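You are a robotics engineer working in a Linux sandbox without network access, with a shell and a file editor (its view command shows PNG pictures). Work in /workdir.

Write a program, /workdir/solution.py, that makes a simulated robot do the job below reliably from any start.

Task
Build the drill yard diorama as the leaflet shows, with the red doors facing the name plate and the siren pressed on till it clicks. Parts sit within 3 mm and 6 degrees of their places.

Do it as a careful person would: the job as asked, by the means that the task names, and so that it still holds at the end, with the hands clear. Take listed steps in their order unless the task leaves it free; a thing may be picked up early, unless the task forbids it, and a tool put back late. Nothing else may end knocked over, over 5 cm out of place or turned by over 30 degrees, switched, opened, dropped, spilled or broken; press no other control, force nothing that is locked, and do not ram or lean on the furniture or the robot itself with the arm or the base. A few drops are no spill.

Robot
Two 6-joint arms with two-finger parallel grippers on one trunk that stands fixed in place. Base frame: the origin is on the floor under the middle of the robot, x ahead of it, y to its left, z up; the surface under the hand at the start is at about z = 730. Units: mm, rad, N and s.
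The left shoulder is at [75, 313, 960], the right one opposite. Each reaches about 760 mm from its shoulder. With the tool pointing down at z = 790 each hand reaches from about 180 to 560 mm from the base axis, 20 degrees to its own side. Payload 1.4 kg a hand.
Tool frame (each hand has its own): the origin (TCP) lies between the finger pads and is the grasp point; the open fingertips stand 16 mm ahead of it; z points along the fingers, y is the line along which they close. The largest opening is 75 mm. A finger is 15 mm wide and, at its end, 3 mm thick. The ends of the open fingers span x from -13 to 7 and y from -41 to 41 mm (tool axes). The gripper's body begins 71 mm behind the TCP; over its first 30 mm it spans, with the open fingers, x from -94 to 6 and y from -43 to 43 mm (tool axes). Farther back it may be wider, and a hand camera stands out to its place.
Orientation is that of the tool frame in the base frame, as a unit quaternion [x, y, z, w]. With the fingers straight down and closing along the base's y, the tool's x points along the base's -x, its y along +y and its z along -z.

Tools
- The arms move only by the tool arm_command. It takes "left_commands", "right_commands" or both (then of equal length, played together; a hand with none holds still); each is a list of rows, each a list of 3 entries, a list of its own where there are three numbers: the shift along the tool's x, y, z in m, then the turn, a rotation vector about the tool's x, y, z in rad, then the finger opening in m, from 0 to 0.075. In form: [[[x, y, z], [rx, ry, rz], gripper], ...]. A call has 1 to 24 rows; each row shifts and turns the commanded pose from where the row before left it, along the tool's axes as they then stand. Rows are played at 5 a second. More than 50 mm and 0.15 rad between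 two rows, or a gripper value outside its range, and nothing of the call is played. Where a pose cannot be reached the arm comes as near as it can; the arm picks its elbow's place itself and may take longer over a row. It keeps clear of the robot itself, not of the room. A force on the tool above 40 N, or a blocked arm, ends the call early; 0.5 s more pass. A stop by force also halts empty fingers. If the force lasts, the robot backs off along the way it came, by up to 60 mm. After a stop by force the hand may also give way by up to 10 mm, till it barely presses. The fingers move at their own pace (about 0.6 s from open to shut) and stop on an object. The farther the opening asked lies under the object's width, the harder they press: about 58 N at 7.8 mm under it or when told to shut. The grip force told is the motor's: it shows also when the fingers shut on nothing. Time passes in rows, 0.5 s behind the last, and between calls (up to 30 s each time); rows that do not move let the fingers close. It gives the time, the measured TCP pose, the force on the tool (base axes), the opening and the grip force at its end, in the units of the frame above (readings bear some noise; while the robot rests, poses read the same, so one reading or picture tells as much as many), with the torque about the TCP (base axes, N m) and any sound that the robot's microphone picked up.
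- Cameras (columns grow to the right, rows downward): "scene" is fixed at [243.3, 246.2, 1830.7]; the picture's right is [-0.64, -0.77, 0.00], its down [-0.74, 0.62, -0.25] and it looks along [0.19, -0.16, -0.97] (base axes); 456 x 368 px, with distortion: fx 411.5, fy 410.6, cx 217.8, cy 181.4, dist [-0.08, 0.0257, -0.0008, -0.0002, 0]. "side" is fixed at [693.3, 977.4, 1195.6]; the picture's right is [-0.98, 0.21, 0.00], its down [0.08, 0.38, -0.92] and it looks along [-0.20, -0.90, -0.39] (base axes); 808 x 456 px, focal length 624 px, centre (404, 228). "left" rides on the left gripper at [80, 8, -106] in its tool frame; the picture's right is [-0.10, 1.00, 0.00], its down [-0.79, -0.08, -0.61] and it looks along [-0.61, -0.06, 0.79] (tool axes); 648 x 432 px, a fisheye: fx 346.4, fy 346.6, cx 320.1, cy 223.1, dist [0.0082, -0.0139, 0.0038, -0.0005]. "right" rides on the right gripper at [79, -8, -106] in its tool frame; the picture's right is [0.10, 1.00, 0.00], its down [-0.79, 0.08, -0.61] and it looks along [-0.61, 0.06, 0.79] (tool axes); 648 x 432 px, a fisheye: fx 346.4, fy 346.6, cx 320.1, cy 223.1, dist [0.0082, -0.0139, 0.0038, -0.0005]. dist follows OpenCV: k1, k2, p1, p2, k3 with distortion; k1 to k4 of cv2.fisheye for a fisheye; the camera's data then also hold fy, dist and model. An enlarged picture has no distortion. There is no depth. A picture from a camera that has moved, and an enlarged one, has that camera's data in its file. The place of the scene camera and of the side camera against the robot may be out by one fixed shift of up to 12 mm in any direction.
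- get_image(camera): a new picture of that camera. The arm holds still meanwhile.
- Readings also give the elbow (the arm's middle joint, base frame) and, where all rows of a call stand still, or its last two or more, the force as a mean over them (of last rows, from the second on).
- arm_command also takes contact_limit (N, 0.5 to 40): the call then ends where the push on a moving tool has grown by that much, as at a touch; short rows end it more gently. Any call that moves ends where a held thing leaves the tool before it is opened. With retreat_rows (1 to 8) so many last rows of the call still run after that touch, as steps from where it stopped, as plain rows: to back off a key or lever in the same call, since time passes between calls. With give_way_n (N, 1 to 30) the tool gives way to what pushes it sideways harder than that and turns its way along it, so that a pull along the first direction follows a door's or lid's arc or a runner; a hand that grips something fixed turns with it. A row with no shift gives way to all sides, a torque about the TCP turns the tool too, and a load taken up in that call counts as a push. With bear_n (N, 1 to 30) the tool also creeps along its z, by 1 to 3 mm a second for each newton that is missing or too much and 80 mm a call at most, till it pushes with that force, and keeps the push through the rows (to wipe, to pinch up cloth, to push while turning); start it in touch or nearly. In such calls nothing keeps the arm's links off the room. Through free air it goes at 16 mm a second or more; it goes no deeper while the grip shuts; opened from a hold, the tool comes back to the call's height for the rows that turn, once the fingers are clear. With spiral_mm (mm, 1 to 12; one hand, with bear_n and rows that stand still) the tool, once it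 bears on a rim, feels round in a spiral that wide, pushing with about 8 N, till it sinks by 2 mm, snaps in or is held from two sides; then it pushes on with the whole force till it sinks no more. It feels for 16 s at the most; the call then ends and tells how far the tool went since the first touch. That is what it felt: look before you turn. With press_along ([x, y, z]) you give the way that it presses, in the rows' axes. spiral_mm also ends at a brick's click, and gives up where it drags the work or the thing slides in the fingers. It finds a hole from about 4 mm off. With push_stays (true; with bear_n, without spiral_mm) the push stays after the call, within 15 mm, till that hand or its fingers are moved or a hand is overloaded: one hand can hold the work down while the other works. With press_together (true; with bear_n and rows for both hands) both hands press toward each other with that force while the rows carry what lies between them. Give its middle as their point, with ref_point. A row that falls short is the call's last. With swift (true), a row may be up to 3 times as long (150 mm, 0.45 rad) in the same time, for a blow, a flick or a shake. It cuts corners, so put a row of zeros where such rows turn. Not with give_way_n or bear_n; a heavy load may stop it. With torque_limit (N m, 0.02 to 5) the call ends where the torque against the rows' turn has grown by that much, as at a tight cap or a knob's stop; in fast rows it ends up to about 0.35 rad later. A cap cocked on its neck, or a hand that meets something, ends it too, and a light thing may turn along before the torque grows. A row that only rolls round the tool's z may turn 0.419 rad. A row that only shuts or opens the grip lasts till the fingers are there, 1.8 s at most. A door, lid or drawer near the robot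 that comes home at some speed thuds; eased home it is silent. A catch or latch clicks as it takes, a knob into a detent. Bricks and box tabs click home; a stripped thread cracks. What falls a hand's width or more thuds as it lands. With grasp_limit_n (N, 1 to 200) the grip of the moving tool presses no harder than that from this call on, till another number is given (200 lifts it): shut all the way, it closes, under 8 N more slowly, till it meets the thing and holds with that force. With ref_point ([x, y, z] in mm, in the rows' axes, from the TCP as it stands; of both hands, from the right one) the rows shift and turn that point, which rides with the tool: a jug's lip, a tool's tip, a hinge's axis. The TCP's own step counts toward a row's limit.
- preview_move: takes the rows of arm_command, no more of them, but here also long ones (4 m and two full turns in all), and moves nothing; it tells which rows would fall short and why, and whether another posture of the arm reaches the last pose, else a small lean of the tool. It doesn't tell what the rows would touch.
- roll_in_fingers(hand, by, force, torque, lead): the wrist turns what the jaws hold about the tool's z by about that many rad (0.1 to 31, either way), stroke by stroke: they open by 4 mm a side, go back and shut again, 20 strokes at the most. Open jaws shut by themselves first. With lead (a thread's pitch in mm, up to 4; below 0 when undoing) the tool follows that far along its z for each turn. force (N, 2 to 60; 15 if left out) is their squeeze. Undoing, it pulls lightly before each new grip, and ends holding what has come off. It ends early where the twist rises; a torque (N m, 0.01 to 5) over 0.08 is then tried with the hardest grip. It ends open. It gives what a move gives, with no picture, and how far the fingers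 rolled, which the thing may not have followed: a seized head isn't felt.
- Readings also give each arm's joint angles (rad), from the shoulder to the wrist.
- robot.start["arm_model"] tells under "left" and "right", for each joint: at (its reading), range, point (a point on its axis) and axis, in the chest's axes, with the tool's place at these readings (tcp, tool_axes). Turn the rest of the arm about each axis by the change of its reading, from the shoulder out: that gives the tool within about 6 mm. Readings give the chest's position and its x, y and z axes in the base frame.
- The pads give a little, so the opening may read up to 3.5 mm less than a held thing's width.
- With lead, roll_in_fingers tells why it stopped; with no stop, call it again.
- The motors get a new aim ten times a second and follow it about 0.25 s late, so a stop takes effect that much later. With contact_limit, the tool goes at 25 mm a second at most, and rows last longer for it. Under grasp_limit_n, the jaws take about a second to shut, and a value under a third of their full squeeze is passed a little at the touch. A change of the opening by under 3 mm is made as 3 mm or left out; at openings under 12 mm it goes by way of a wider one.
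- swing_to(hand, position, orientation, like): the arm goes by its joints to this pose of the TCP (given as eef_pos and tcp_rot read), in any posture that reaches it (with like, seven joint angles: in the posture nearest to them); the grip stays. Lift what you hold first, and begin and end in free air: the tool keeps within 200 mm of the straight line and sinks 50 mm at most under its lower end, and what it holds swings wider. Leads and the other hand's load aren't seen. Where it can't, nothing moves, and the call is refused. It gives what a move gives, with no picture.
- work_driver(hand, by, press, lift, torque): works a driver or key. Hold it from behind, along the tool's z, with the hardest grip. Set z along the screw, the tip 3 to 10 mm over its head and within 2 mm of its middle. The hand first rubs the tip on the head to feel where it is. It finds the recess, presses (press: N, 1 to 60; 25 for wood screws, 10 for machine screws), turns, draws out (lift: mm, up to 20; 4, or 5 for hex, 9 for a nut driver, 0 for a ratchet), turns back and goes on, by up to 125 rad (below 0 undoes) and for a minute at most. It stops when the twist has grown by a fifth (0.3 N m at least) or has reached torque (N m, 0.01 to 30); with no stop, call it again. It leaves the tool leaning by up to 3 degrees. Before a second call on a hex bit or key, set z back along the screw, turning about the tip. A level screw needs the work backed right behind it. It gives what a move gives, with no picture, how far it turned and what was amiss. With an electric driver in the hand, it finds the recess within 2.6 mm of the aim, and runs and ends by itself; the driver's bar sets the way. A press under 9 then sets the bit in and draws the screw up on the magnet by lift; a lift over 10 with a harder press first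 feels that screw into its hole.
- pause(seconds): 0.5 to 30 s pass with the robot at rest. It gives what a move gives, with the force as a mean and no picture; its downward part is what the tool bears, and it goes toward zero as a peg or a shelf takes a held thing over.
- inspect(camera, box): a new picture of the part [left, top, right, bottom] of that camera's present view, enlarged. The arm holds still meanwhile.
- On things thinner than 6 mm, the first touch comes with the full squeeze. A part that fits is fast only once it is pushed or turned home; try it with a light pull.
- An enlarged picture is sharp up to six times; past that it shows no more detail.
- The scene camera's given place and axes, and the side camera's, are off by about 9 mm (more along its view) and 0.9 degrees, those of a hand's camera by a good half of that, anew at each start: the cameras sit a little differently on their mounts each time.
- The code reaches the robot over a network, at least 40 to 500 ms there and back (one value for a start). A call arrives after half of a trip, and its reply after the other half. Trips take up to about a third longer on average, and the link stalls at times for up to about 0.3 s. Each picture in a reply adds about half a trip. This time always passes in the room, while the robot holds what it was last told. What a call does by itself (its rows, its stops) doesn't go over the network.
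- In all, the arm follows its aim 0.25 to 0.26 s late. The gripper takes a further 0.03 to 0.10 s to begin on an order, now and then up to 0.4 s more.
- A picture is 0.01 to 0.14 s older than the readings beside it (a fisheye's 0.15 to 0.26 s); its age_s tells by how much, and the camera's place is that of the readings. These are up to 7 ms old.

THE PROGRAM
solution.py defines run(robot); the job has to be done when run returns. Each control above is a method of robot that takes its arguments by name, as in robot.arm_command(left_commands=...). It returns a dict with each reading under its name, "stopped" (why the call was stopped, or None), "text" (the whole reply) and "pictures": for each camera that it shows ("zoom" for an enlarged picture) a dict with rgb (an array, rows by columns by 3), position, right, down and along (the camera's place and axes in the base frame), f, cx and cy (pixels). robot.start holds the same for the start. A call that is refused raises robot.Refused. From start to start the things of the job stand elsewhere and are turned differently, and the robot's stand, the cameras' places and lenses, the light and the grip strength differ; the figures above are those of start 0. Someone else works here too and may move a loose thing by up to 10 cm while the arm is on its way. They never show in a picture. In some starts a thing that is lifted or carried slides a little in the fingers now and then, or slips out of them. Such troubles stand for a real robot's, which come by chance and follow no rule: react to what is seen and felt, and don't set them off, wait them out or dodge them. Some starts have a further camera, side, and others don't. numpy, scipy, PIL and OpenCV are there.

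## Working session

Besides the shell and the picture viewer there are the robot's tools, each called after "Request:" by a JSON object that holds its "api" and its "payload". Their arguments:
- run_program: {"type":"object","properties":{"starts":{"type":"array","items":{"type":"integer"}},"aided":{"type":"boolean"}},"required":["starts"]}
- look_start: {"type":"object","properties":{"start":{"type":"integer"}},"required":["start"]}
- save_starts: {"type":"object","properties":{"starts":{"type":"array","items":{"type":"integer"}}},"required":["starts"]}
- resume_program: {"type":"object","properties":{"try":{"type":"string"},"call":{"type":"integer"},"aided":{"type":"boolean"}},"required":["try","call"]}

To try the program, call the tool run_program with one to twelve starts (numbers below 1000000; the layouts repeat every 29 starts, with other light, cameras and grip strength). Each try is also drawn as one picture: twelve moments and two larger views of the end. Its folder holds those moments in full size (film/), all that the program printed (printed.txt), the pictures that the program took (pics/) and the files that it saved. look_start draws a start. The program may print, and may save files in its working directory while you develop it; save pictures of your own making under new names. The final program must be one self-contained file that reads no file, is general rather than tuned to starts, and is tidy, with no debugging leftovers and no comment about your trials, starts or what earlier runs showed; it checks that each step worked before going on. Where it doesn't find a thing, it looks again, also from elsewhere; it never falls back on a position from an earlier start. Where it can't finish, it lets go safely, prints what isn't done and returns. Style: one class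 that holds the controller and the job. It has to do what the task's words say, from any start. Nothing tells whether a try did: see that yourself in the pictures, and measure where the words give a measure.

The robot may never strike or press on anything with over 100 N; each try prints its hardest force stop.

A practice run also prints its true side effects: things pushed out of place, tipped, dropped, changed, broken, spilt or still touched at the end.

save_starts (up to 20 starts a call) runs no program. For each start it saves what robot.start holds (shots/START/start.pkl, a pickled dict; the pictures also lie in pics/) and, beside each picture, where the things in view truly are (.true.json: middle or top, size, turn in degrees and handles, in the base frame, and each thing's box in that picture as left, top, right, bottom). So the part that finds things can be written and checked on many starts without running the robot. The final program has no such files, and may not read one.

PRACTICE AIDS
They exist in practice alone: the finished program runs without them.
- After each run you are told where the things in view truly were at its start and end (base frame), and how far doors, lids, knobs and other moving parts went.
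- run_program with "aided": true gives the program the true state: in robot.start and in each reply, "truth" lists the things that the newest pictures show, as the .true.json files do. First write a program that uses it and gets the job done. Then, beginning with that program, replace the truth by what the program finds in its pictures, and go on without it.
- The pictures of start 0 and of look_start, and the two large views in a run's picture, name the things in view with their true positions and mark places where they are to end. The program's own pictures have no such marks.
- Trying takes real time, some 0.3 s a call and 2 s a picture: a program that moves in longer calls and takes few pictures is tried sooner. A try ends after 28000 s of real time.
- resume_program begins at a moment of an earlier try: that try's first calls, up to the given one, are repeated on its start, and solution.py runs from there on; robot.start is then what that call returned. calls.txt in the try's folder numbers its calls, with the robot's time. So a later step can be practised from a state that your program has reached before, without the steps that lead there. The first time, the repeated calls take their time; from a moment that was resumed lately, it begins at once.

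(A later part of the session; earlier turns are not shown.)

View /tmp/leaf.png

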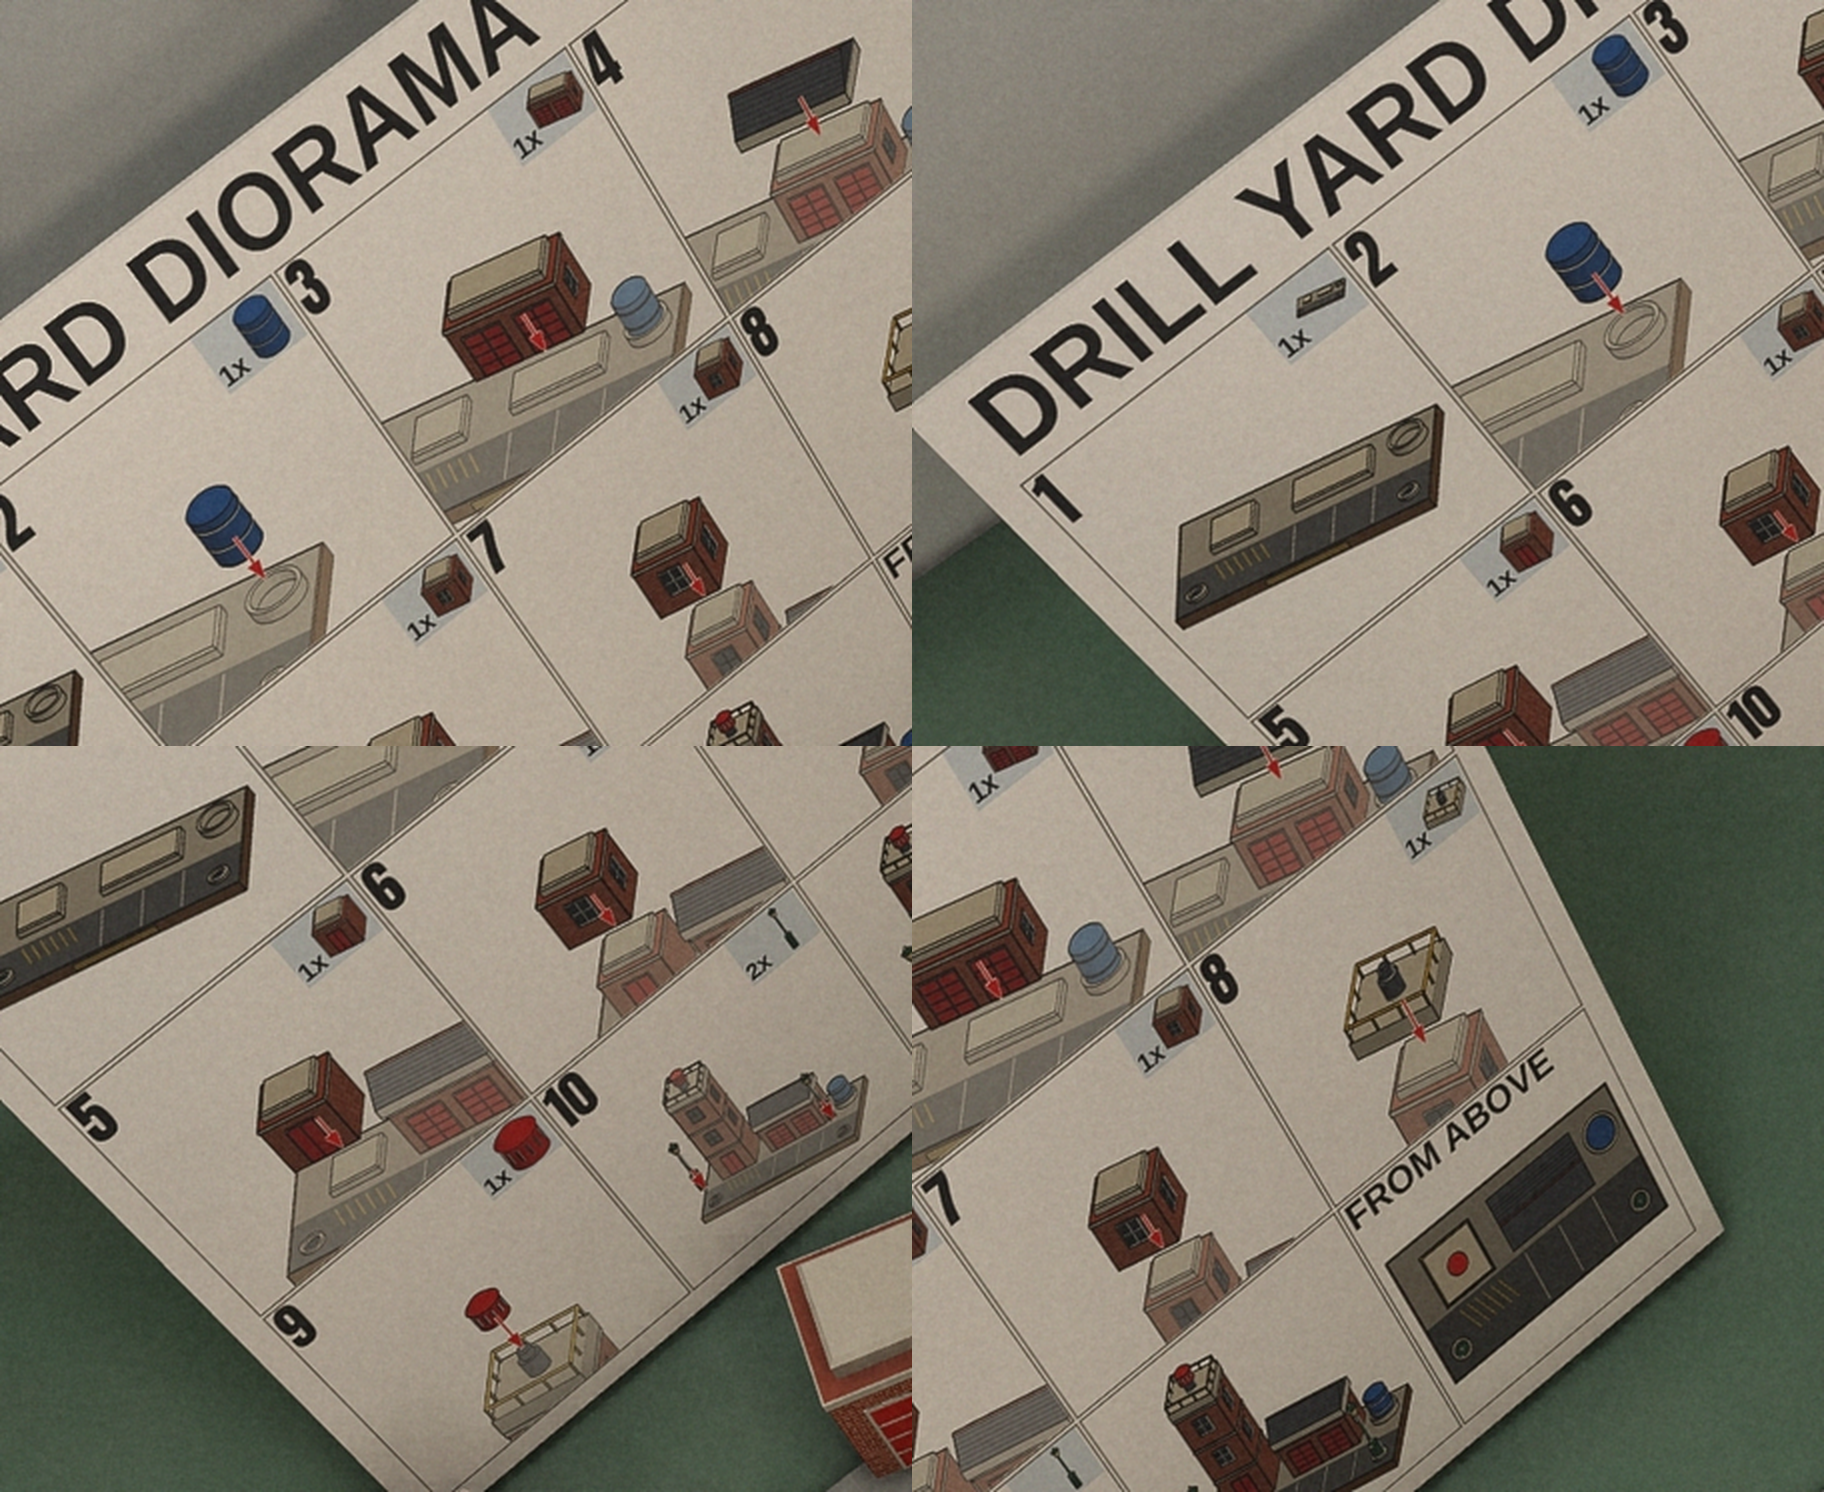

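View /tmp/parts.png

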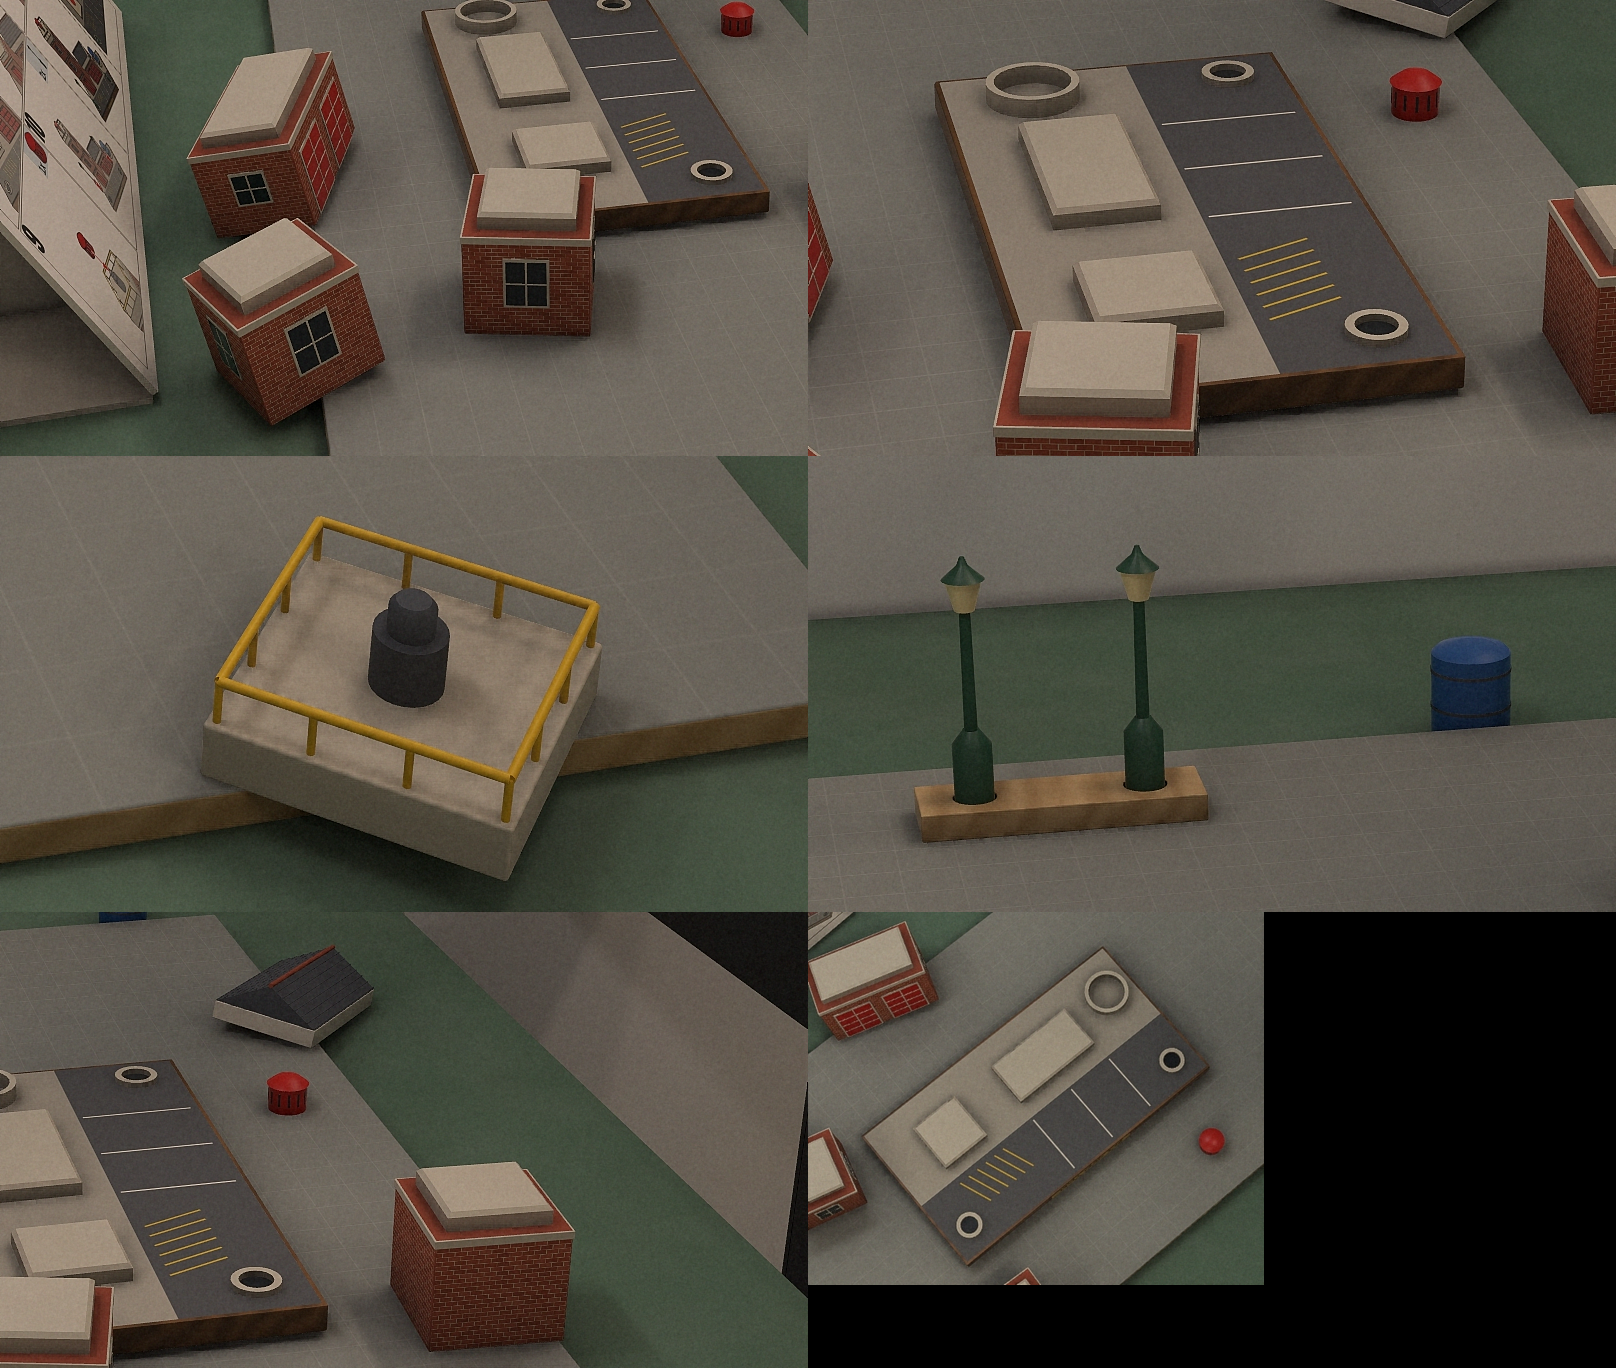

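```bash
cd /workdir; cat > /workdir/tru.py <<'E'
import json,pickle,numpy as np
def truth(s):
    th={}
    for c in ['scene','side','left','right']:
        try: t=json.load(open(f'/workdir/shots/{s}/pics/000_{c}.true.json'))
        except: continue
        for x in t['things']:
            th[(x['name'],tuple(x['centre']))]=x
    return [th[k] for k in sorted(th)]
def start(s): return pickle.load(open(f'/workdir/shots/{s}/start.pkl','rb'))
E
python3 - <<'E'
from tru import *
short={'diorama base':'B','model pump house':'PH','model siren':'SI','model water butt':'WB','pump house roof':'RF','tower ground storey':'G','tower roof deck':'D','tower window storey':'W','diorama leaflet':'LF'}
for s in range(40):
    t=truth(s); d=start(s)
    print(s,'side' if 'side' in d['pictures'] else '----',' '.join(f"{short[x['name']]}({x['centre'][0]:.0f},{x['centre'][1]:.0f},{x['centre'][2]:.0f};{x['yaw']:.0f}"+(f" T{x['tilt']}" if x['tilt'] else '')+')' for x in t if x['name'] in short), [x['name'] for x in t if x['name'] not in short and x['name'] not in('model lantern post','diorama project board')] or '')
E
```

```text
0 side B(512,103,750;-90) PH(680,145,766;-108 T13) SI(393,14,748;-132) WB(408,-292,749;-163) RF(350,-110,752;-128 T10) G(377,228,768;-3) D(451,475,754;-131) W(572,283,768;165) W(685,310,766;-157 T12) 
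1 side B(412,103,750;-90) LF(728,52,863;-90) PH(569,-72,767;81) SI(292,-56,748;154) WB(347,-303,744;-180 T90) RF(332,-140,752;157) G(257,185,768;71) D(323,388,754;29) W(495,482,768;134) W(561,152,768;-160) 
2 side B(412,103,750;-90) PH(537,-135,767;-95) SI(286,-8,748;-131) WB(290,-238,758;36) RF(417,-112,752;-90) G(308,311,768;69) D(371,424,754;-84) W(480,456,768;-14) W(590,145,765;-38 T10) 
3 side B(512,103,750;-90) PH(713,-180,763;113 T11) SI(417,-68,748;35) WB(366,-198,758;156) RF(517,-112,752;-90) G(367,245,768;140) D(392,419,754;-164) W(486,325,768;23) W(649,397,768;-76) 
4 side B(462,103,750;-90) PH(482,-301,763;6 T13) SI(285,-104,740;-89 T86) WB(348,-208,758;165) RF(413,-99,752;58) G(343,222,768;-92) D(380,459,754;61) W(609,420,768;111) W(639,161,765;-114 T11) 
5 side B(462,3,750;-90) PH(582,43,767;84) SI(355,-216,748;-172) WB(384,-326,758;-34) RF(310,-57,752;-34) G(328,85,768;166) D(364,339,754;112) W(538,329,768;4) W(591,177,768;102) 
6 side B(462,103,750;-90) PH(619,138,767;62) SI(366,-129,748;28) WB(395,-274,758;42) RF(475,-97,752;-80) G(287,235,766;18 T12) D(350,355,754;27) W(562,397,768;-32) W(605,243,768;-156) 
7 side B(512,53,750;-90) PH(659,-2,767;-168) SI(403,-142,748;-13) WB(456,-316,758;-107) RF(370,-27,752;173) G(387,217,768;147) D(409,331,754;75) W(501,391,768;156) W(601,401,768;40) 
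8 side B(462,3,750;-90) PH(616,-29,767;-90) SI(323,-114,748;32) WB(422,-408,744;6 T90) RF(467,-212,752;-90) G(333,28,768;72) D(333,323,754;-73) W(435,408,765;41 T9) W(583,344,768;89) 
9 side B(412,103,750;-90) PH(585,-198,765;7 T9) SI(242,23,739;49) WB(346,-236,758;-166) RF(248,-57,752;157 T9) G(362,303,768;-90) D(335,474,754;55) W(541,224,768;27) W(565,109,768;-10) 
10 side B(412,53,750;-90) LF(717,-62,863;-88) PH(533,-94,767;-103) SI(235,-172,739;-10) WB(276,-251,758;-11) RF(344,-137,752;177) G(240,248,766;-89 T16) D(340,360,754;-32) W(428,318,768;-167) W(540,298,768;180) 
11 side B(412,3,750;-90) PH(587,-306,765;6 T9) SI(292,-211,748;-23) WB(337,-312,758;149) RF(426,-213,752;-90) G(242,156,766;-119 T12) D(310,356,754;-18) W(508,272,768;49) W(567,-9,768;-9) 
12 side B(412,53,750;-90) PH(542,-79,767;-85) SI(384,-171,748;28) WB(328,-291,758;-88) RF(243,-18,751;179 T9) G(308,255,768;89) D(321,370,754;-59) W(520,421,768;-169) W(543,116,768;-31) 
13 side B(412,53,750;-90) PH(464,-344,765;119 T8) SI(316,-20,748;-97) WB(357,-356,744;-11 T90) RF(276,-177,752;147) G(336,249,768;57) D(362,348,754;-90) W(384,447,766;-138 T11) W(519,364,768;-35) 
14 side B(462,103,750;-90) PH(608,61,767;99) SI(323,39,748;-96) WB(363,-193,758;114) RF(508,-139,752;174) G(318,142,768;179) D(348,374,754;-117) W(462,320,768;-90) W(613,228,768;-57) 
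15 side B(412,3,750;-90) PH(600,-294,764;-160 T7) SI(317,-190,748;140) WB(340,-393,749;52) RF(434,-207,752;9) G(288,118,768;63) D(293,284,754;59) W(507,377,768;148) W(563,216,768;-140) 
16 side B(412,103,750;-90) LF(733,206,863;-92) PH(550,154,767;-23) SI(257,-146,748;130) WB(360,-294,749;59) RF(386,-136,752;-123) G(377,287,768;77) D(369,426,754;11) W(465,324,768;73) W(562,351,768;-78) 
17 side B(462,53,750;-90) PH(631,-201,766;113 T11) SI(352,-168,748;26) WB(359,-233,758;126) RF(469,-183,752;-90) G(289,266,766;55 T11) D(298,54,754;99 T16) W(532,306,768;75) W(619,105,768;26) 
18 side B(412,103,750;-90) LF(737,151,863;-78) PH(608,-171,763;-155 T6) SI(264,21,748;-63) WB(289,-222,758;88) RF(417,-112,752;-90) G(257,306,768;35) D(352,474,754;101) W(494,458,768;-50) W(547,138,768;-63) 
19 side B(412,53,750;-90) PH(496,-349,764;-100 T8) SI(280,-80,748;136) WB(269,-277,758;32) RF(444,-186,752;-176) G(276,106,768;87) D(324,344,754;93) W(550,117,768;-64) W(568,317,768;15) 
20 side B(462,3,750;-90) PH(639,-31,764;89 T14) SI(308,-92,748;-145) WB(337,-305,758;-119) RF(298,-184,752;154 T9) G(386,179,768;-2) D(325,3,754;-175) W(594,118,768;115) W(604,288,768;5) 
21 side B(462,53,750;-90) PH(607,-135,767;115) SI(288,-172,739;-140) WB(390,-326,758;-111) RF(330,-84,752;72) G(332,129,768;115) D(360,307,754;-46) W(579,392,768;-147) W(650,-16,764;-7 T11) 
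22 side B(412,3,750;-90) PH(556,-183,767;-92) SI(312,-121,748;-37) WB(355,-266,758;115) RF(417,-212,752;-90) G(268,178,768;-94) D(253,26,754;62) W(536,-21,768;-153) W(537,129,768;155) 
23 side B(412,53,750;-90) PH(544,-178,767;-157) SI(253,-121,748;166) WB(310,-245,758;-81) RF(337,-138,752;159) G(281,180,768;-93) D(274,347,754;-113) W(475,397,768;23) W(521,287,768;156) 
24 side B(412,53,750;-90) PH(544,-100,767;-84) SI(286,-28,748;-55) WB(311,-218,758;-176) RF(297,-131,752;12) G(289,97,768;-63) D(288,279,754;178) W(493,451,765;30 T10) W(552,274,768;-70) 
25 side B(462,103,750;-90) PH(440,-296,764;-158 T9) SI(349,-103,748;115) WB(399,-160,758;85) RF(464,-95,752;84) G(333,312,768;25) D(355,471,754;63) W(473,303,768;151) W(634,278,766;-125 T11) 
26 side B(462,103,750;-90) PH(630,-166,766;-113 T12) SI(310,-64,748;34) WB(308,-200,758;179) RF(459,-134,752;151) G(289,288,766;-93 T15) D(386,447,754;76) W(541,506,765;-150 T9) W(580,103,768;18) 
27 side B(412,103,750;-90) LF(750,132,863;-84) PH(566,-297,764;73 T7) SI(343,-53,748;68) WB(355,-156,758;-70) RF(261,-139,752;-147) G(385,306,768;-18) D(295,388,754;149) W(440,439,768;3) W(528,325,768;130) 
28 side B(462,103,750;-90) PH(644,-36,763;-85 T11) SI(314,-111,748;69) WB(382,-215,758;-168) RF(298,12,752;106 T12) G(412,303,768;-90) D(319,332,754;-140) W(621,181,768;-126) W(636,338,765;177 T14) 
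29 side B(512,103,750;-90) PH(680,145,766;-108 T13) SI(393,14,748;-132) WB(407,-292,749;-163) RF(350,-110,752;-128 T10) G(377,228,768;-3) D(451,475,754;-131) W(572,283,768;165) W(685,309,766;-157 T12) 
30 side B(412,103,750;-90) PH(569,-72,767;81) SI(292,-56,748;154) WB(347,-303,744;-180 T90) RF(332,-140,752;157) G(257,185,768;71) D(323,388,754;29) W(495,482,768;134) W(561,152,768;-160) 
31 side B(412,103,750;-90) PH(537,-135,767;-95) SI(286,-8,748;-131) WB(290,-238,758;36) RF(417,-112,752;-90) G(308,311,768;69) D(371,424,754;-84) W(480,456,768;-14) W(590,145,765;-38 T10) 
32 side B(512,103,750;-90) PH(713,-180,763;113 T11) SI(417,-68,748;35) WB(366,-198,758;156) RF(517,-112,752;-90) G(367,245,768;140) D(392,419,754;-164) W(486,325,768;23) W(649,397,768;-75) 
33 side B(462,103,750;-90) PH(482,-301,763;6 T13) SI(285,-104,740;-89 T86) WB(348,-208,758;165) RF(413,-99,752;58) G(343,222,768;-92) D(380,459,754;61) W(609,420,768;111) W(639,161,765;-114 T11) 
34 side B(462,3,750;-90) PH(582,43,767;84) SI(355,-216,748;-172) WB(384,-326,758;-34) RF(310,-57,752;-34) G(328,85,768;166) D(364,339,754;112) W(538,329,768;4) W(591,177,768;102) 
35 side B(462,103,750;-90) PH(619,138,767;62) SI(366,-129,748;28) WB(395,-274,758;42) RF(475,-97,752;-80) G(287,235,766;18 T12) D(350,355,754;27) W(562,397,768;-32) W(605,243,768;-156) 
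36 side B(512,53,750;-90) PH(659,-2,767;-168) SI(403,-142,748;-13) WB(456,-316,758;-107) RF(370,-27,752;173) G(387,217,768;147) D(409,331,754;75) W(501,391,768;156) W(601,401,768;40) 
37 side B(462,3,750;-90) PH(616,-29,767;-90) SI(323,-114,748;32) WB(422,-408,744;6 T90) RF(467,-212,752;-90) G(333,28,768;72) D(333,323,754;-73) W(435,408,765;41 T9) W(583,344,768;89) 
38 side B(412,103,750;-90) PH(585,-198,765;7 T9) SI(242,23,739;49) WB(346,-236,758;-166) RF(248,-57,752;157 T9) G(362,303,768;-90) D(335,474,754;55) W(541,224,768;27) W(565,109,768;-10) 
39 side B(412,53,750;-90) LF(717,-62,863;-88) PH(533,-94,767;-103) SI(235,-172,739;-10) WB(276,-251,758;-11) RF(344,-137,752;177) G(240,248,766;-89 T16) D(340,360,754;-32) W(428,318,768;-167) W(540,298,768;180) 
```

```bash
cd /workdir; python3 - <<'E'
from tru import *
from PIL import Image
for s in range(40):
    d=start(s); p=d['pictures']['scene']
    print(s,p['rgb'].shape,p['position'],p['along'],p['f'],'|',d['left_eef_pos'],d['right_eef_pos'],d['chest position'], d['pictures']['left']['f'],d['pictures']['left']['rgb'].shape)
for k in range(2):
    W=Image.new('RGB',(456*4,368*4))
    for i in range(16):
        W.paste(Image.fromarray(start(i+16*k)['pictures']['scene']['rgb']),((i%4)*456,(i//4)*368))
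    W.save(f'/tmp/sc{k}.png')
E
```

```text
0 (368, 456, 3) [ 243.3  246.2 1830.7] [ 0.1902 -0.1589 -0.9688] 411.5 | [305.2, 547.8, 958.4] [266.6, -61.1, 995.3] [-0.2, -0.0, 960.1] 346.4 (432, 648, 3)
1 (368, 456, 3) [ 416.   114.7 1802.1] [-0.0974 -0.0168 -0.9951] 365.8 | [338.6, 205.0, 957.2] [260.0, -77.7, 1006.4] [-0.2, -0.1, 959.8] 346.4 (432, 648, 3)
2 (368, 456, 3) [ 634.5   -2.2 1752. ] [-0.2677  0.1147 -0.9566] 377.7 | [297.8, 152.6, 1011.8] [264.7, -54.0, 958.1] [0.0, -0.1, 960.0] 346.4 (432, 648, 3)
3 (368, 456, 3) [ 692.2  300.4 1773.3] [-0.2015 -0.2052 -0.9578] 362.2 | [298.9, 148.7, 994.7] [260.6, -75.2, 995.5] [-0.0, -0.1, 960.1] 346.4 (432, 648, 3)
4 (368, 456, 3) [ 107.8    3.5 2131.8] [ 0.2102  0.0684 -0.9753] 474.3 | [322.4, 525.7, 958.4] [307.6, -122.8, 1000.9] [0.1, 0.2, 960.0] 346.4 (432, 648, 3)
5 (368, 456, 3) [ 520.1 -150.9 1739.1] [-0.0826  0.1441 -0.9861] 370.0 | [310.0, 118.4, 993.4] [349.9, -180.3, 957.6] [-0.1, -0.1, 960.0] 346.4 (432, 648, 3)
6 (368, 456, 3) [ 152.1 -116.9 2086.5] [ 0.2068  0.2073 -0.9562] 474.3 | [329.1, 217.1, 992.0] [313.3, -105.9, 957.7] [0.1, 0.1, 960.3] 346.4 (432, 648, 3)
7 (368, 456, 3) [ 229.4  -98.6 1805. ] [ 0.2492  0.2238 -0.9422] 405.7 | [318.5, 530.3, 959.1] [315.1, -106.9, 957.6] [0.0, -0.0, 960.0] 346.4 (432, 648, 3)
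8 (368, 456, 3) [ 668.8 -247.5 1773.2] [-0.3289  0.2497 -0.9108] 360.3 | [266.3, 66.9, 991.8] [375.2, -226.0, 957.4] [0.2, -0.2, 960.1] 346.4 (432, 648, 3)
9 (368, 456, 3) [ 508.1 -155.5 2123.8] [-0.0548  0.1872 -0.9808] 474.3 | [270.2, 451.5, 989.4] [306.7, -125.8, 957.7] [0.0, 0.1, 960.0] 346.4 (432, 648, 3)
10 (368, 456, 3) [ 551.9 -344.3 2038.9] [-0.1359  0.3149 -0.9394] 474.3 | [307.7, 124.2, 958.0] [308.2, -123.0, 957.4] [0.1, -0.1, 960.1] 346.4 (432, 648, 3)
11 (368, 456, 3) [ 127.8   38.8 1818.1] [ 0.1987  0.0026 -0.9801] 379.9 | [297.3, 398.0, 955.2] [303.0, -298.0, 1006.9] [-0.0, -0.1, 960.1] 346.4 (432, 648, 3)
12 (368, 456, 3) [  55.9 -403.9 2083.3] [ 0.2408  0.3684 -0.8979] 474.3 | [292.0, 162.2, 982.6] [267.9, -453.8, 983.1] [-0.0, -0.2, 960.1] 346.4 (432, 648, 3)
13 (368, 456, 3) [ 552.2  -56.4 1805. ] [-0.1768  0.0873 -0.9804] 380.1 | [263.4, 61.6, 959.5] [295.3, -155.0, 1013.7] [-0.0, -0.1, 960.0] 346.4 (432, 648, 3)
14 (368, 456, 3) [ 303.1 -213.8 1690.4] [ 0.0872  0.3278 -0.9407] 414.2 | [292.8, 159.2, 1014.9] [309.2, -119.9, 957.3] [0.1, -0.1, 959.9] 346.4 (432, 648, 3)
15 (368, 456, 3) [ 170.5  198.9 1780.9] [ 0.2415 -0.2157 -0.9461] 346.7 | [293.5, 409.3, 954.0] [321.8, -275.3, 999.0] [-0.1, -0.0, 960.0] 346.4 (432, 648, 3)
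16 (368, 456, 3) [ 559.3  133.8 1775.3] [-0.1314 -0.0733 -0.9886] 380.3 | [323.8, 226.5, 957.0] [312.5, -111.7, 957.7] [0.1, 0.0, 960.1] 346.4 (432, 648, 3)
17 (368, 456, 3) [ 134.7 -364.8 2048.4] [ 0.1965  0.3499 -0.916 ] 474.3 | [300.4, 142.1, 956.7] [309.9, -118.8, 958.0] [-0.2, 0.0, 960.0] 346.4 (432, 648, 3)
18 (368, 456, 3) [ 669.5  148.8 2149.3] [-0.2175 -0.0165 -0.9759] 474.3 | [354.2, 170.3, 958.0] [319.2, -86.1, 957.5] [0.0, -0.0, 959.9] 346.4 (432, 648, 3)
19 (368, 456, 3) [ 211.  -270.8 1752.2] [ 0.1566  0.3016 -0.9405] 320.6 | [260.3, 79.3, 998.5] [289.6, -165.0, 980.0] [0.1, 0.1, 960.2] 346.4 (432, 648, 3)
20 (368, 456, 3) [ 668.6  178.7 1737.2] [-0.2545 -0.1935 -0.9475] 395.9 | [307.6, 125.1, 957.8] [307.5, -124.2, 977.5] [0.0, 0.1, 960.1] 346.4 (432, 648, 3)
21 (368, 456, 3) [   2.5 -199.  2055.9] [ 0.3719  0.1717 -0.9123] 474.3 | [308.3, 131.4, 957.2] [296.8, -150.5, 1005.9] [0.0, 0.0, 960.0] 346.4 (432, 648, 3)
22 (368, 456, 3) [  30.5   -9.8 1466.4] [ 0.4771 -0.0612 -0.8767] 194.8 | [267.9, 56.5, 977.4] [315.8, -234.8, 956.8] [-0.0, 0.0, 959.9] 346.4 (432, 648, 3)
23 (368, 456, 3) [ 217.6 -203.3 2115.8] [ 0.1418  0.2282 -0.9632] 474.3 | [306.3, 129.5, 988.9] [301.4, -140.1, 1013.4] [-0.0, 0.0, 959.9] 346.4 (432, 648, 3)
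24 (368, 456, 3) [ 245.8 -163.5 1736.7] [ 0.1723  0.3146 -0.9335] 351.5 | [302.1, 139.8, 956.8] [315.3, -102.8, 957.7] [0.2, 0.1, 960.0] 346.4 (432, 648, 3)
25 (368, 456, 3) [ 570.4  308.6 1755.7] [-0.1841 -0.2976 -0.9368] 346.4 | [363.9, 208.4, 957.2] [307.1, -123.8, 958.4] [-0.3, -0.1, 960.1] 346.4 (432, 648, 3)
26 (368, 456, 3) [ 219.   76. 2191.] [ 0.1008  0.0269 -0.9945] 468.3 | [258.2, 87.9, 994.1] [302.9, -137.3, 957.8] [-0.0, 0.0, 960.1] 346.4 (432, 648, 3)
27 (368, 456, 3) [ 726.2  170.6 1757. ] [-0.3287 -0.1245 -0.9362] 364.7 | [347.3, 187.4, 957.2] [256.7, -84.5, 1015.9] [-0.0, -0.1, 960.1] 346.4 (432, 648, 3)
28 (368, 456, 3) [ 449.   115.6 1743.2] [-0.0839 -0.0313 -0.996 ] 319.3 | [296.5, 155.3, 980.4] [252.7, -99.8, 1020.2] [0.1, -0.1, 960.1] 346.4 (432, 648, 3)
29 (368, 456, 3) [ 751.5  304.6 1773.9] [-0.3019 -0.1931 -0.9336] 421.4 | [286.5, 169.9, 1023.6] [313.7, -107.8, 983.6] [0.2, 0.1, 960.2] 346.4 (432, 648, 3)
30 (368, 456, 3) [ 102.5 -180.  2106.3] [ 0.2119  0.2455 -0.9459] 467.8 | [297.1, 151.7, 997.4] [304.6, -131.7, 957.3] [0.0, 0.1, 960.0] 346.4 (432, 648, 3)
31 (368, 456, 3) [ 534.9  103.7 1787.7] [-0.1919  0.0173 -0.9813] 380.9 | [305.1, 135.4, 957.6] [322.5, -78.3, 957.9] [-0.1, -0.1, 960.1] 346.4 (432, 648, 3)
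32 (368, 456, 3) [ 299.7  341.9 1782.1] [ 0.1594 -0.2836 -0.9456] 340.6 | [335.9, 206.2, 957.1] [253.1, -93.4, 1013.8] [-0.1, -0.1, 960.1] 346.4 (432, 648, 3)
33 (368, 456, 3) [  90.5  408.7 2071.2] [ 0.2216 -0.235  -0.9464] 474.3 | [297.6, 155.4, 986.5] [347.9, -183.1, 957.3] [0.0, 0.2, 959.9] 346.4 (432, 648, 3)
34 (368, 456, 3) [ 271.7 -218.2 1722.6] [ 0.1529  0.2499 -0.9561] 391.5 | [322.6, 91.3, 956.7] [354.3, -171.0, 957.7] [0.0, -0.2, 960.1] 346.4 (432, 648, 3)
35 (368, 456, 3) [ 358.3 -259.1 1705.1] [ 0.0256  0.3654 -0.9305] 325.4 | [323.8, 228.4, 956.9] [314.5, -102.5, 957.8] [-0.0, 0.0, 960.0] 346.4 (432, 648, 3)
36 (368, 456, 3) [ 146.5  322.5 2104.3] [ 0.223  -0.2338 -0.9463] 474.3 | [295.4, 158.3, 995.4] [268.5, -459.4, 978.6] [-0.1, 0.1, 960.1] 346.4 (432, 648, 3)
37 (368, 456, 3) [  -7.7  252.5 2121.2] [ 0.2743 -0.1702 -0.9465] 474.3 | [309.1, 127.2, 986.1] [244.2, -483.9, 955.4] [0.0, -0.1, 959.8] 346.4 (432, 648, 3)
38 (368, 456, 3) [ 116.5  363.4 1744.9] [ 0.2373 -0.3147 -0.9191] 328.7 | [305.9, 128.0, 957.6] [353.5, -172.5, 957.7] [-0.2, -0.0, 960.0] 346.4 (432, 648, 3)
39 (368, 456, 3) [ 600.3 -150.6 2080.2] [-0.1978  0.1734 -0.9648] 436.5 | [258.7, 80.4, 990.0] [311.7, -112.4, 957.3] [0.1, 0.0, 960.1] 346.4 (432, 648, 3)
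```

View /tmp/sc0.png

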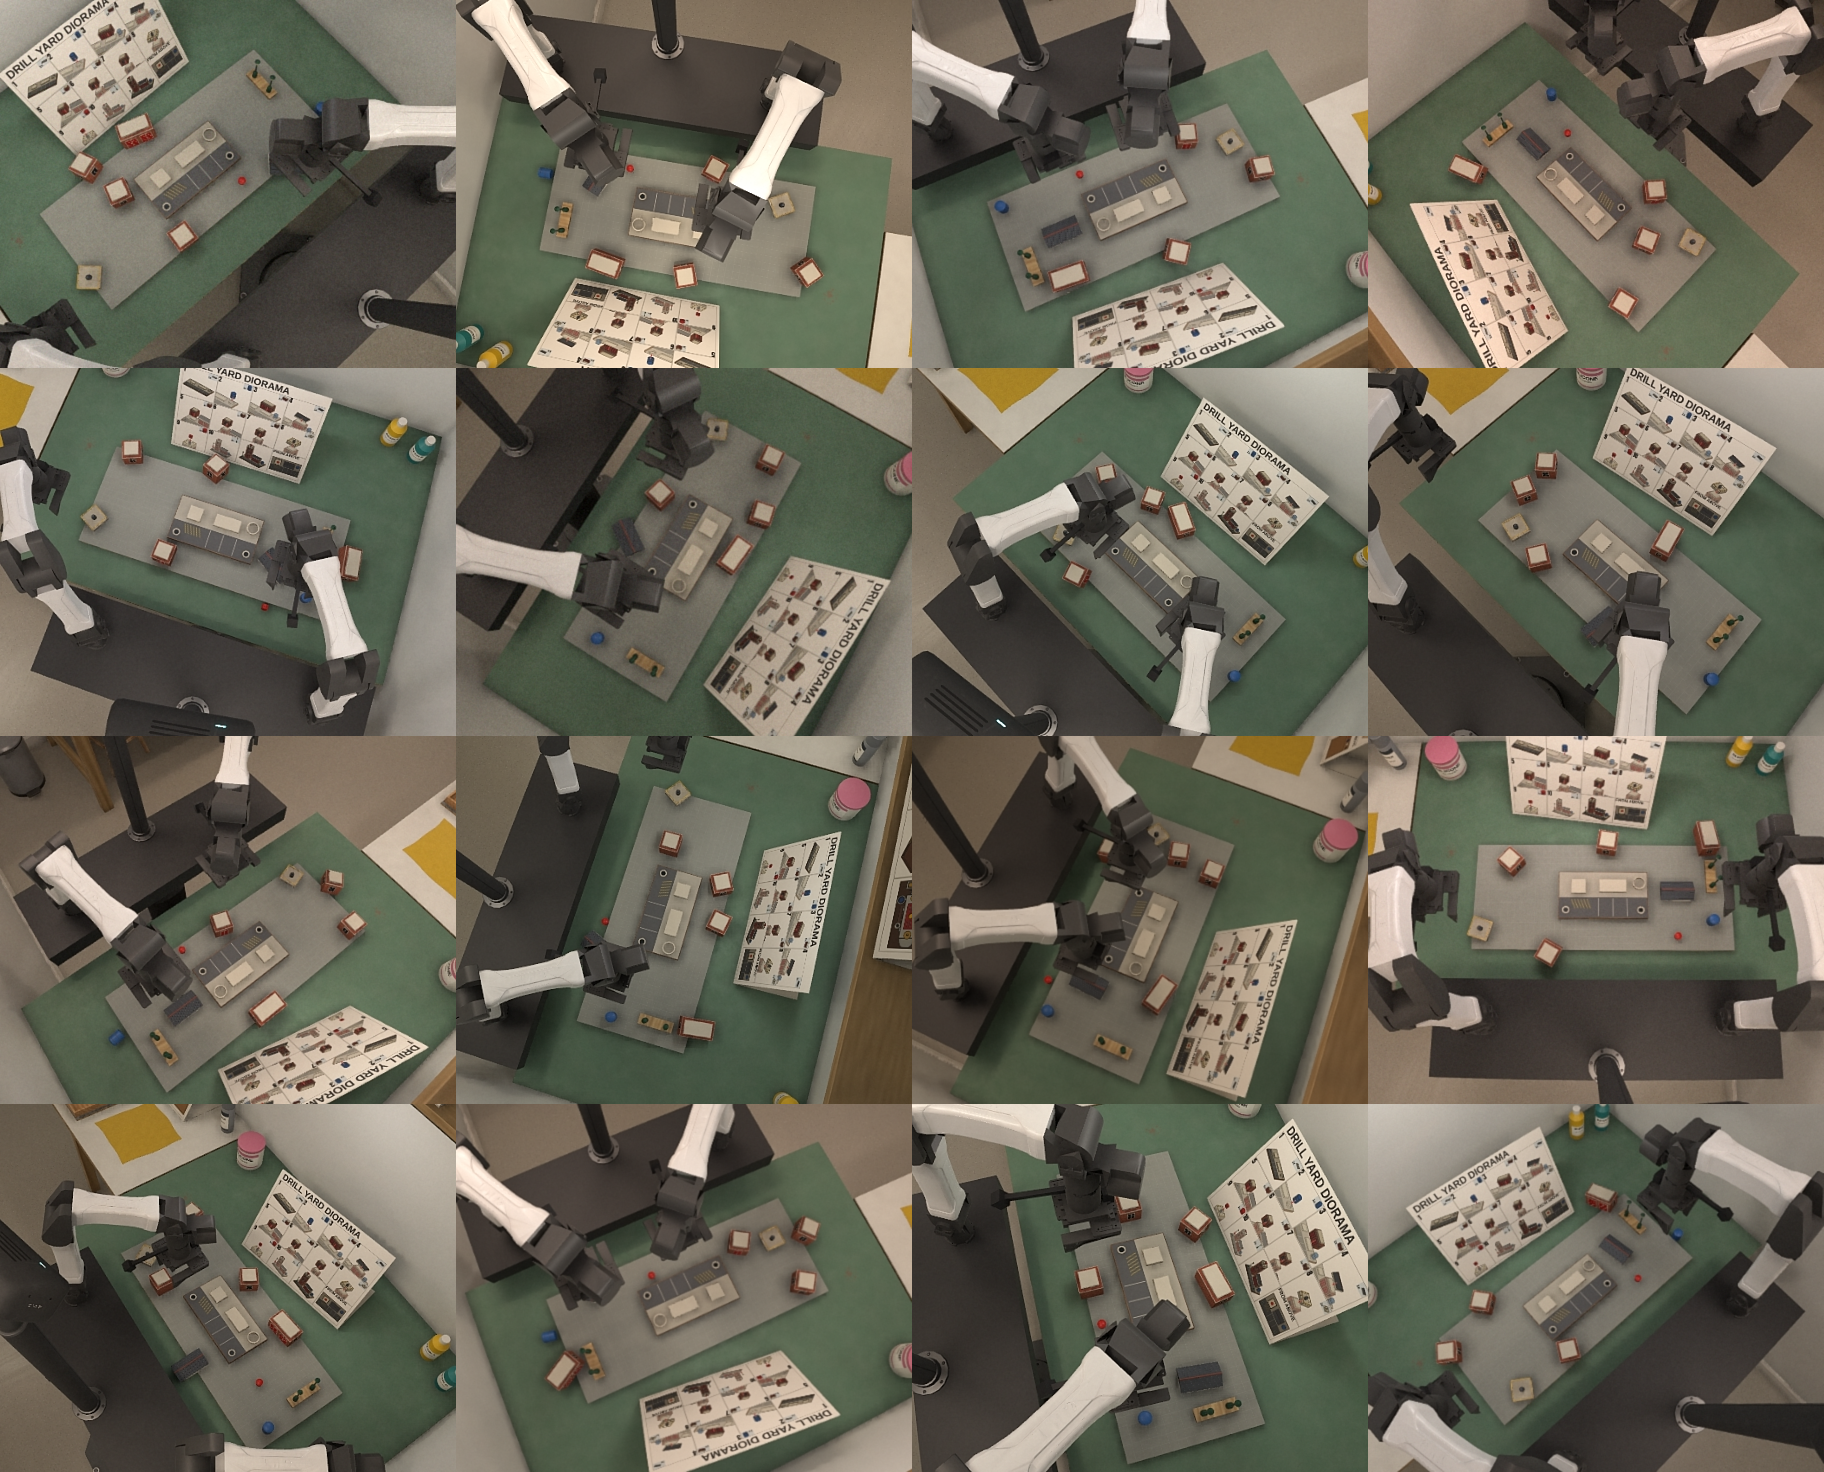

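```bash
cd /workdir; cat > solution.py <<'E'
import numpy as np, time, os, sys, pickle
from scipy.spatial.transform import Rotation as Rot
def run(robot):
    print(os.getcwd(), os.cpu_count(), os.path.exists('/workdir/tru.py'), sys.version, [a for a in dir(robot) if not a.startswith('_')])
    t=time.time(); a=np.random.rand(600,600); 
    for i in range(20): a@a
    print('mat',time.time()-t)
    def show(tag,r,t0):
        print(tag,'real %.2f'%(time.time()-t0),'t',r.get('time'),r['left_eef_pos'],r['left_tcp_rot'],r['left_wrist_force'],r['left_joint angles'],list(r['pictures']),r['stopped'])
    Z=[[0,0,0],[0,0,0],0.075]
    t0=time.time(); r=robot.arm_command(left_commands=[Z]); show('zero',r,t0); print(r['text']); print(r.keys())
    for i in range(3):
        t0=time.time(); r=robot.arm_command(left_commands=[Z]*2); show('zero',r,t0)
    t0=time.time(); r=robot.arm_command(left_commands=[[[-0.02,-0.04,0],[0,0,0],0.075]]*5); show('move',r,t0); print(r['text'])
    for i in range(2):
        t0=time.time(); r=robot.arm_command(left_commands=[Z]*2); show('zero',r,t0)
    t0=time.time(); r=robot.pause(seconds=1); show('pause',r,t0); print(r['text'])
    for d in ([-1,0,0],[1,0,0],[0,1,0],[0,-1,0],[0,0,1],[0,0,-1]):
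        for i in range(8):
            t0=time.time(); r=robot.arm_command(left_commands=[[list(np.array(d)*0.001),[0,0,0],0.075]]); show(str(d),r,t0)
    t0=time.time(); r=robot.preview_move(left_commands=[[[-0.4,0,0],[0,0,0],0.075]]); print(time.time()-t0,r)
    t0=time.time(); r=robot.swing_to(hand='left',position=[400,300,900],orientation=[0,1,0,0]); show('swing',r,t0); print(r['text'])
    t0=time.time(); r=robot.arm_command(left_commands=[Z]*2); show('zero',r,t0)
    t0=time.time(); r=robot.get_image(camera='left'); print(time.time()-t0,r.keys(),r['text'])
    t0=time.time(); r=robot.inspect(camera='left',box=[100,50,548,350]); print(time.time()-t0,r.keys(),r['text'],{k:(v.shape if k=='rgb' else v) for k,v in r['pictures']['zoom'].items()})
E
```

```text
(no output)
```

Request:
{"api": "run_program", "payload": {"starts": [0]}}

```text
start 0: the program ran to its end; ended at 59 s after 61 calls; force stops 0; side effects: none; picture: runs/004_start0/film.png
truly, at the start (base frame, mm): tower ground storey middle [377.0, 228.0, 768.0], turned -3.0 degrees; tower window storey middle [572.0, 283.0, 768.0], turned 165.0 degrees; tower window storey middle [685.0, 310.0, 766.0], turned -157.0 degrees; tower roof deck middle [451.0, 475.0, 754.0], turned -131.0 degrees; model pump house middle [680.0, 145.0, 766.0], turned -108.0 degrees; pump house roof middle [350.0, -110.0, 752.0], turned -128.0 degrees; model water butt middle [408.0, -292.0, 749.0], turned -163.0 degrees; model lantern post middle [542.0, -217.0, 787.0], turned -90.0 degrees; model lantern post middle [602.0, -217.0, 787.0], turned -90.0 degrees; model siren middle [393.0, 14.0, 748.0], turned -132.0 degrees; diorama base middle [512.0, 103.0, 750.0], turned -90.0 degrees;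 diorama project board middle [512.0, 103.0, 739.0], turned -90.0 degrees
truly, at the end (base frame, mm): tower ground storey middle [377.0, 228.0, 768.0], turned -3.0 degrees; tower window storey middle [572.0, 283.0, 768.0], turned 165.0 degrees; tower window storey middle [685.0, 310.0, 766.0], turned -157.0 degrees; tower roof deck middle [451.0, 475.0, 754.0], turned -131.0 degrees; model pump house middle [680.0, 145.0, 766.0], turned -108.0 degrees; pump house roof middle [350.0, -110.0, 752.0], turned -128.0 degrees; model water butt middle [408.0, -292.0, 749.0], turned -163.0 degrees; model lantern post middle [542.0, -217.0, 787.0], turned -90.0 degrees; model lantern post middle [602.0, -217.0, 787.0], turned -90.0 degrees; model siren middle [393.0, 14.0, 748.0], turned -132.0 degrees; diorama base middle [512.0, 103.0, 750.0], turned -90.0 degrees; diorama project board middle [512.0, 103.0, 739.0], turned -90.0 degrees
[0, 0, -1] real 2.76 t 53.0 [406.2, 348.1, 944.7] [-0.004, 1.0, 0.003, -0.007] [-0.2, -0.3, -0.6] [-0.12, 0.49, 0.0, 1.356, 1.311, 1.578, -0.112] [] None
[0, 0, -1] real 2.27 t 53.9 [406.0, 348.4, 944.9] [-0.004, 1.0, 0.003, -0.007] [-0.2, 0.6, -1.4] [-0.12, 0.489, 0.0, 1.354, 1.311, 1.578, -0.112] [] None
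[0, 0, -1] real 2.13 t 54.8 [406.0, 348.0, 945.0] [-0.004, 1.0, 0.003, -0.007] [-0.5, -0.1, -0.8] [-0.12, 0.489, 0.0, 1.354, 1.311, 1.578, -0.112] [] None
[0, 0, -1] real 1.47 t 55.8 [406.0, 348.1, 946.3] [-0.004, 1.0, 0.003, -0.008] [-0.5, 0.1, 0.1] [-0.12, 0.489, 0.0, 1.349, 1.316, 1.578, -0.112] [] None
0.761375904083252 {'stopped': None, 'text': 'left hand would fall short: row 1 (row 1: joint 4 at its end (1 is at the shoulder); short by 336.0 mm and 0.0 rad; no clear posture reaches the last pose from here)', 'left hand would fall short': 'row 1 (row 1: joint 4 at its end (1 is at the shoulder); short by 336.0 mm and 0.0 rad; no clear posture reaches the last pose from here)', 'pictures': {}}
swing real 2.88 t 57.1 [392.5, 300.2, 896.2] [0.011, 1.0, 0.002, -0.024] [1.6, 0.3, 0.0] [0.003, 0.485, 0.0, 1.564, 1.141, 1.576, -0.017] [] None
time: 57.1
left_eef_pos: [392.5, 300.2, 896.2]
left_tcp_rot: [0.011, 1.0, 0.002, -0.024]
left_wrist_force: [1.6, 0.3, 0.0]
left_ft_torque: [0.03, 0.04, 0.02]
left_grip_width: 75.0
left_grip_force: 0.0
left_joint angles: [0.003, 0.485, 0.0, 1.564, 1.141, 1.576, -0.017]
left_elbow: [203.1, 299.0, 1193.9]
right_eef_pos: [266.6, -61.2, 995.3]
right_tcp_rot: [-0.006, 1.0, -0.003, 0.004]
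right_wrist_force: [0.3, 0.3, 0.2]
right_ft_torque: [-0.01, 0.0, -0.02]
right_grip_width: 75.0
right_grip_force: 0.1
right_joint angles: [0.766, 0.286, 0.0, 1.435, 1.419, 1.58, 0.754]
right_elbow: [127.9, -234.0, 1213.1]
chest position: [-0.2, -0.0, 960.1]
chest axes: [[1.0, 0.0, 0.0], [0.0, 1.0, 0.0], [0.0, 0.0, 1.0]]
zero real 2.23 t 58.2 [398.6, 299.7, 894.6] [0.006, 1.0, 0.002, -0.011] [0.6, -0.4, -0.7] [0.003, 0.485, 0.0, 1.567, 1.114, 1.574, -0.009] [] None
2.062774181365967 dict_keys(['stopped', 'text', 'taken', 'pictures']) taken
2.360020399093628 dict_keys(['stopped', 'text', '1.11 times; it has an f, cx and cy of its own', 'pictures']) 1.11 times; it has an f, cx and cy of its own {'position': array([ 322. ,  307.8, 1002.6]), 'right': array([0.1119, 0.9938, 0.0013]), 'down': array([ 0.7993, -0.0907,  0.594 ]), 'along': array([ 0.5905, -0.0654, -0.8044]), 'f': 384.4, 'cx': 315.9, 'cy': 362.3, 'age_s': 0.177, 'rgb': (648, 648, 3)}
```

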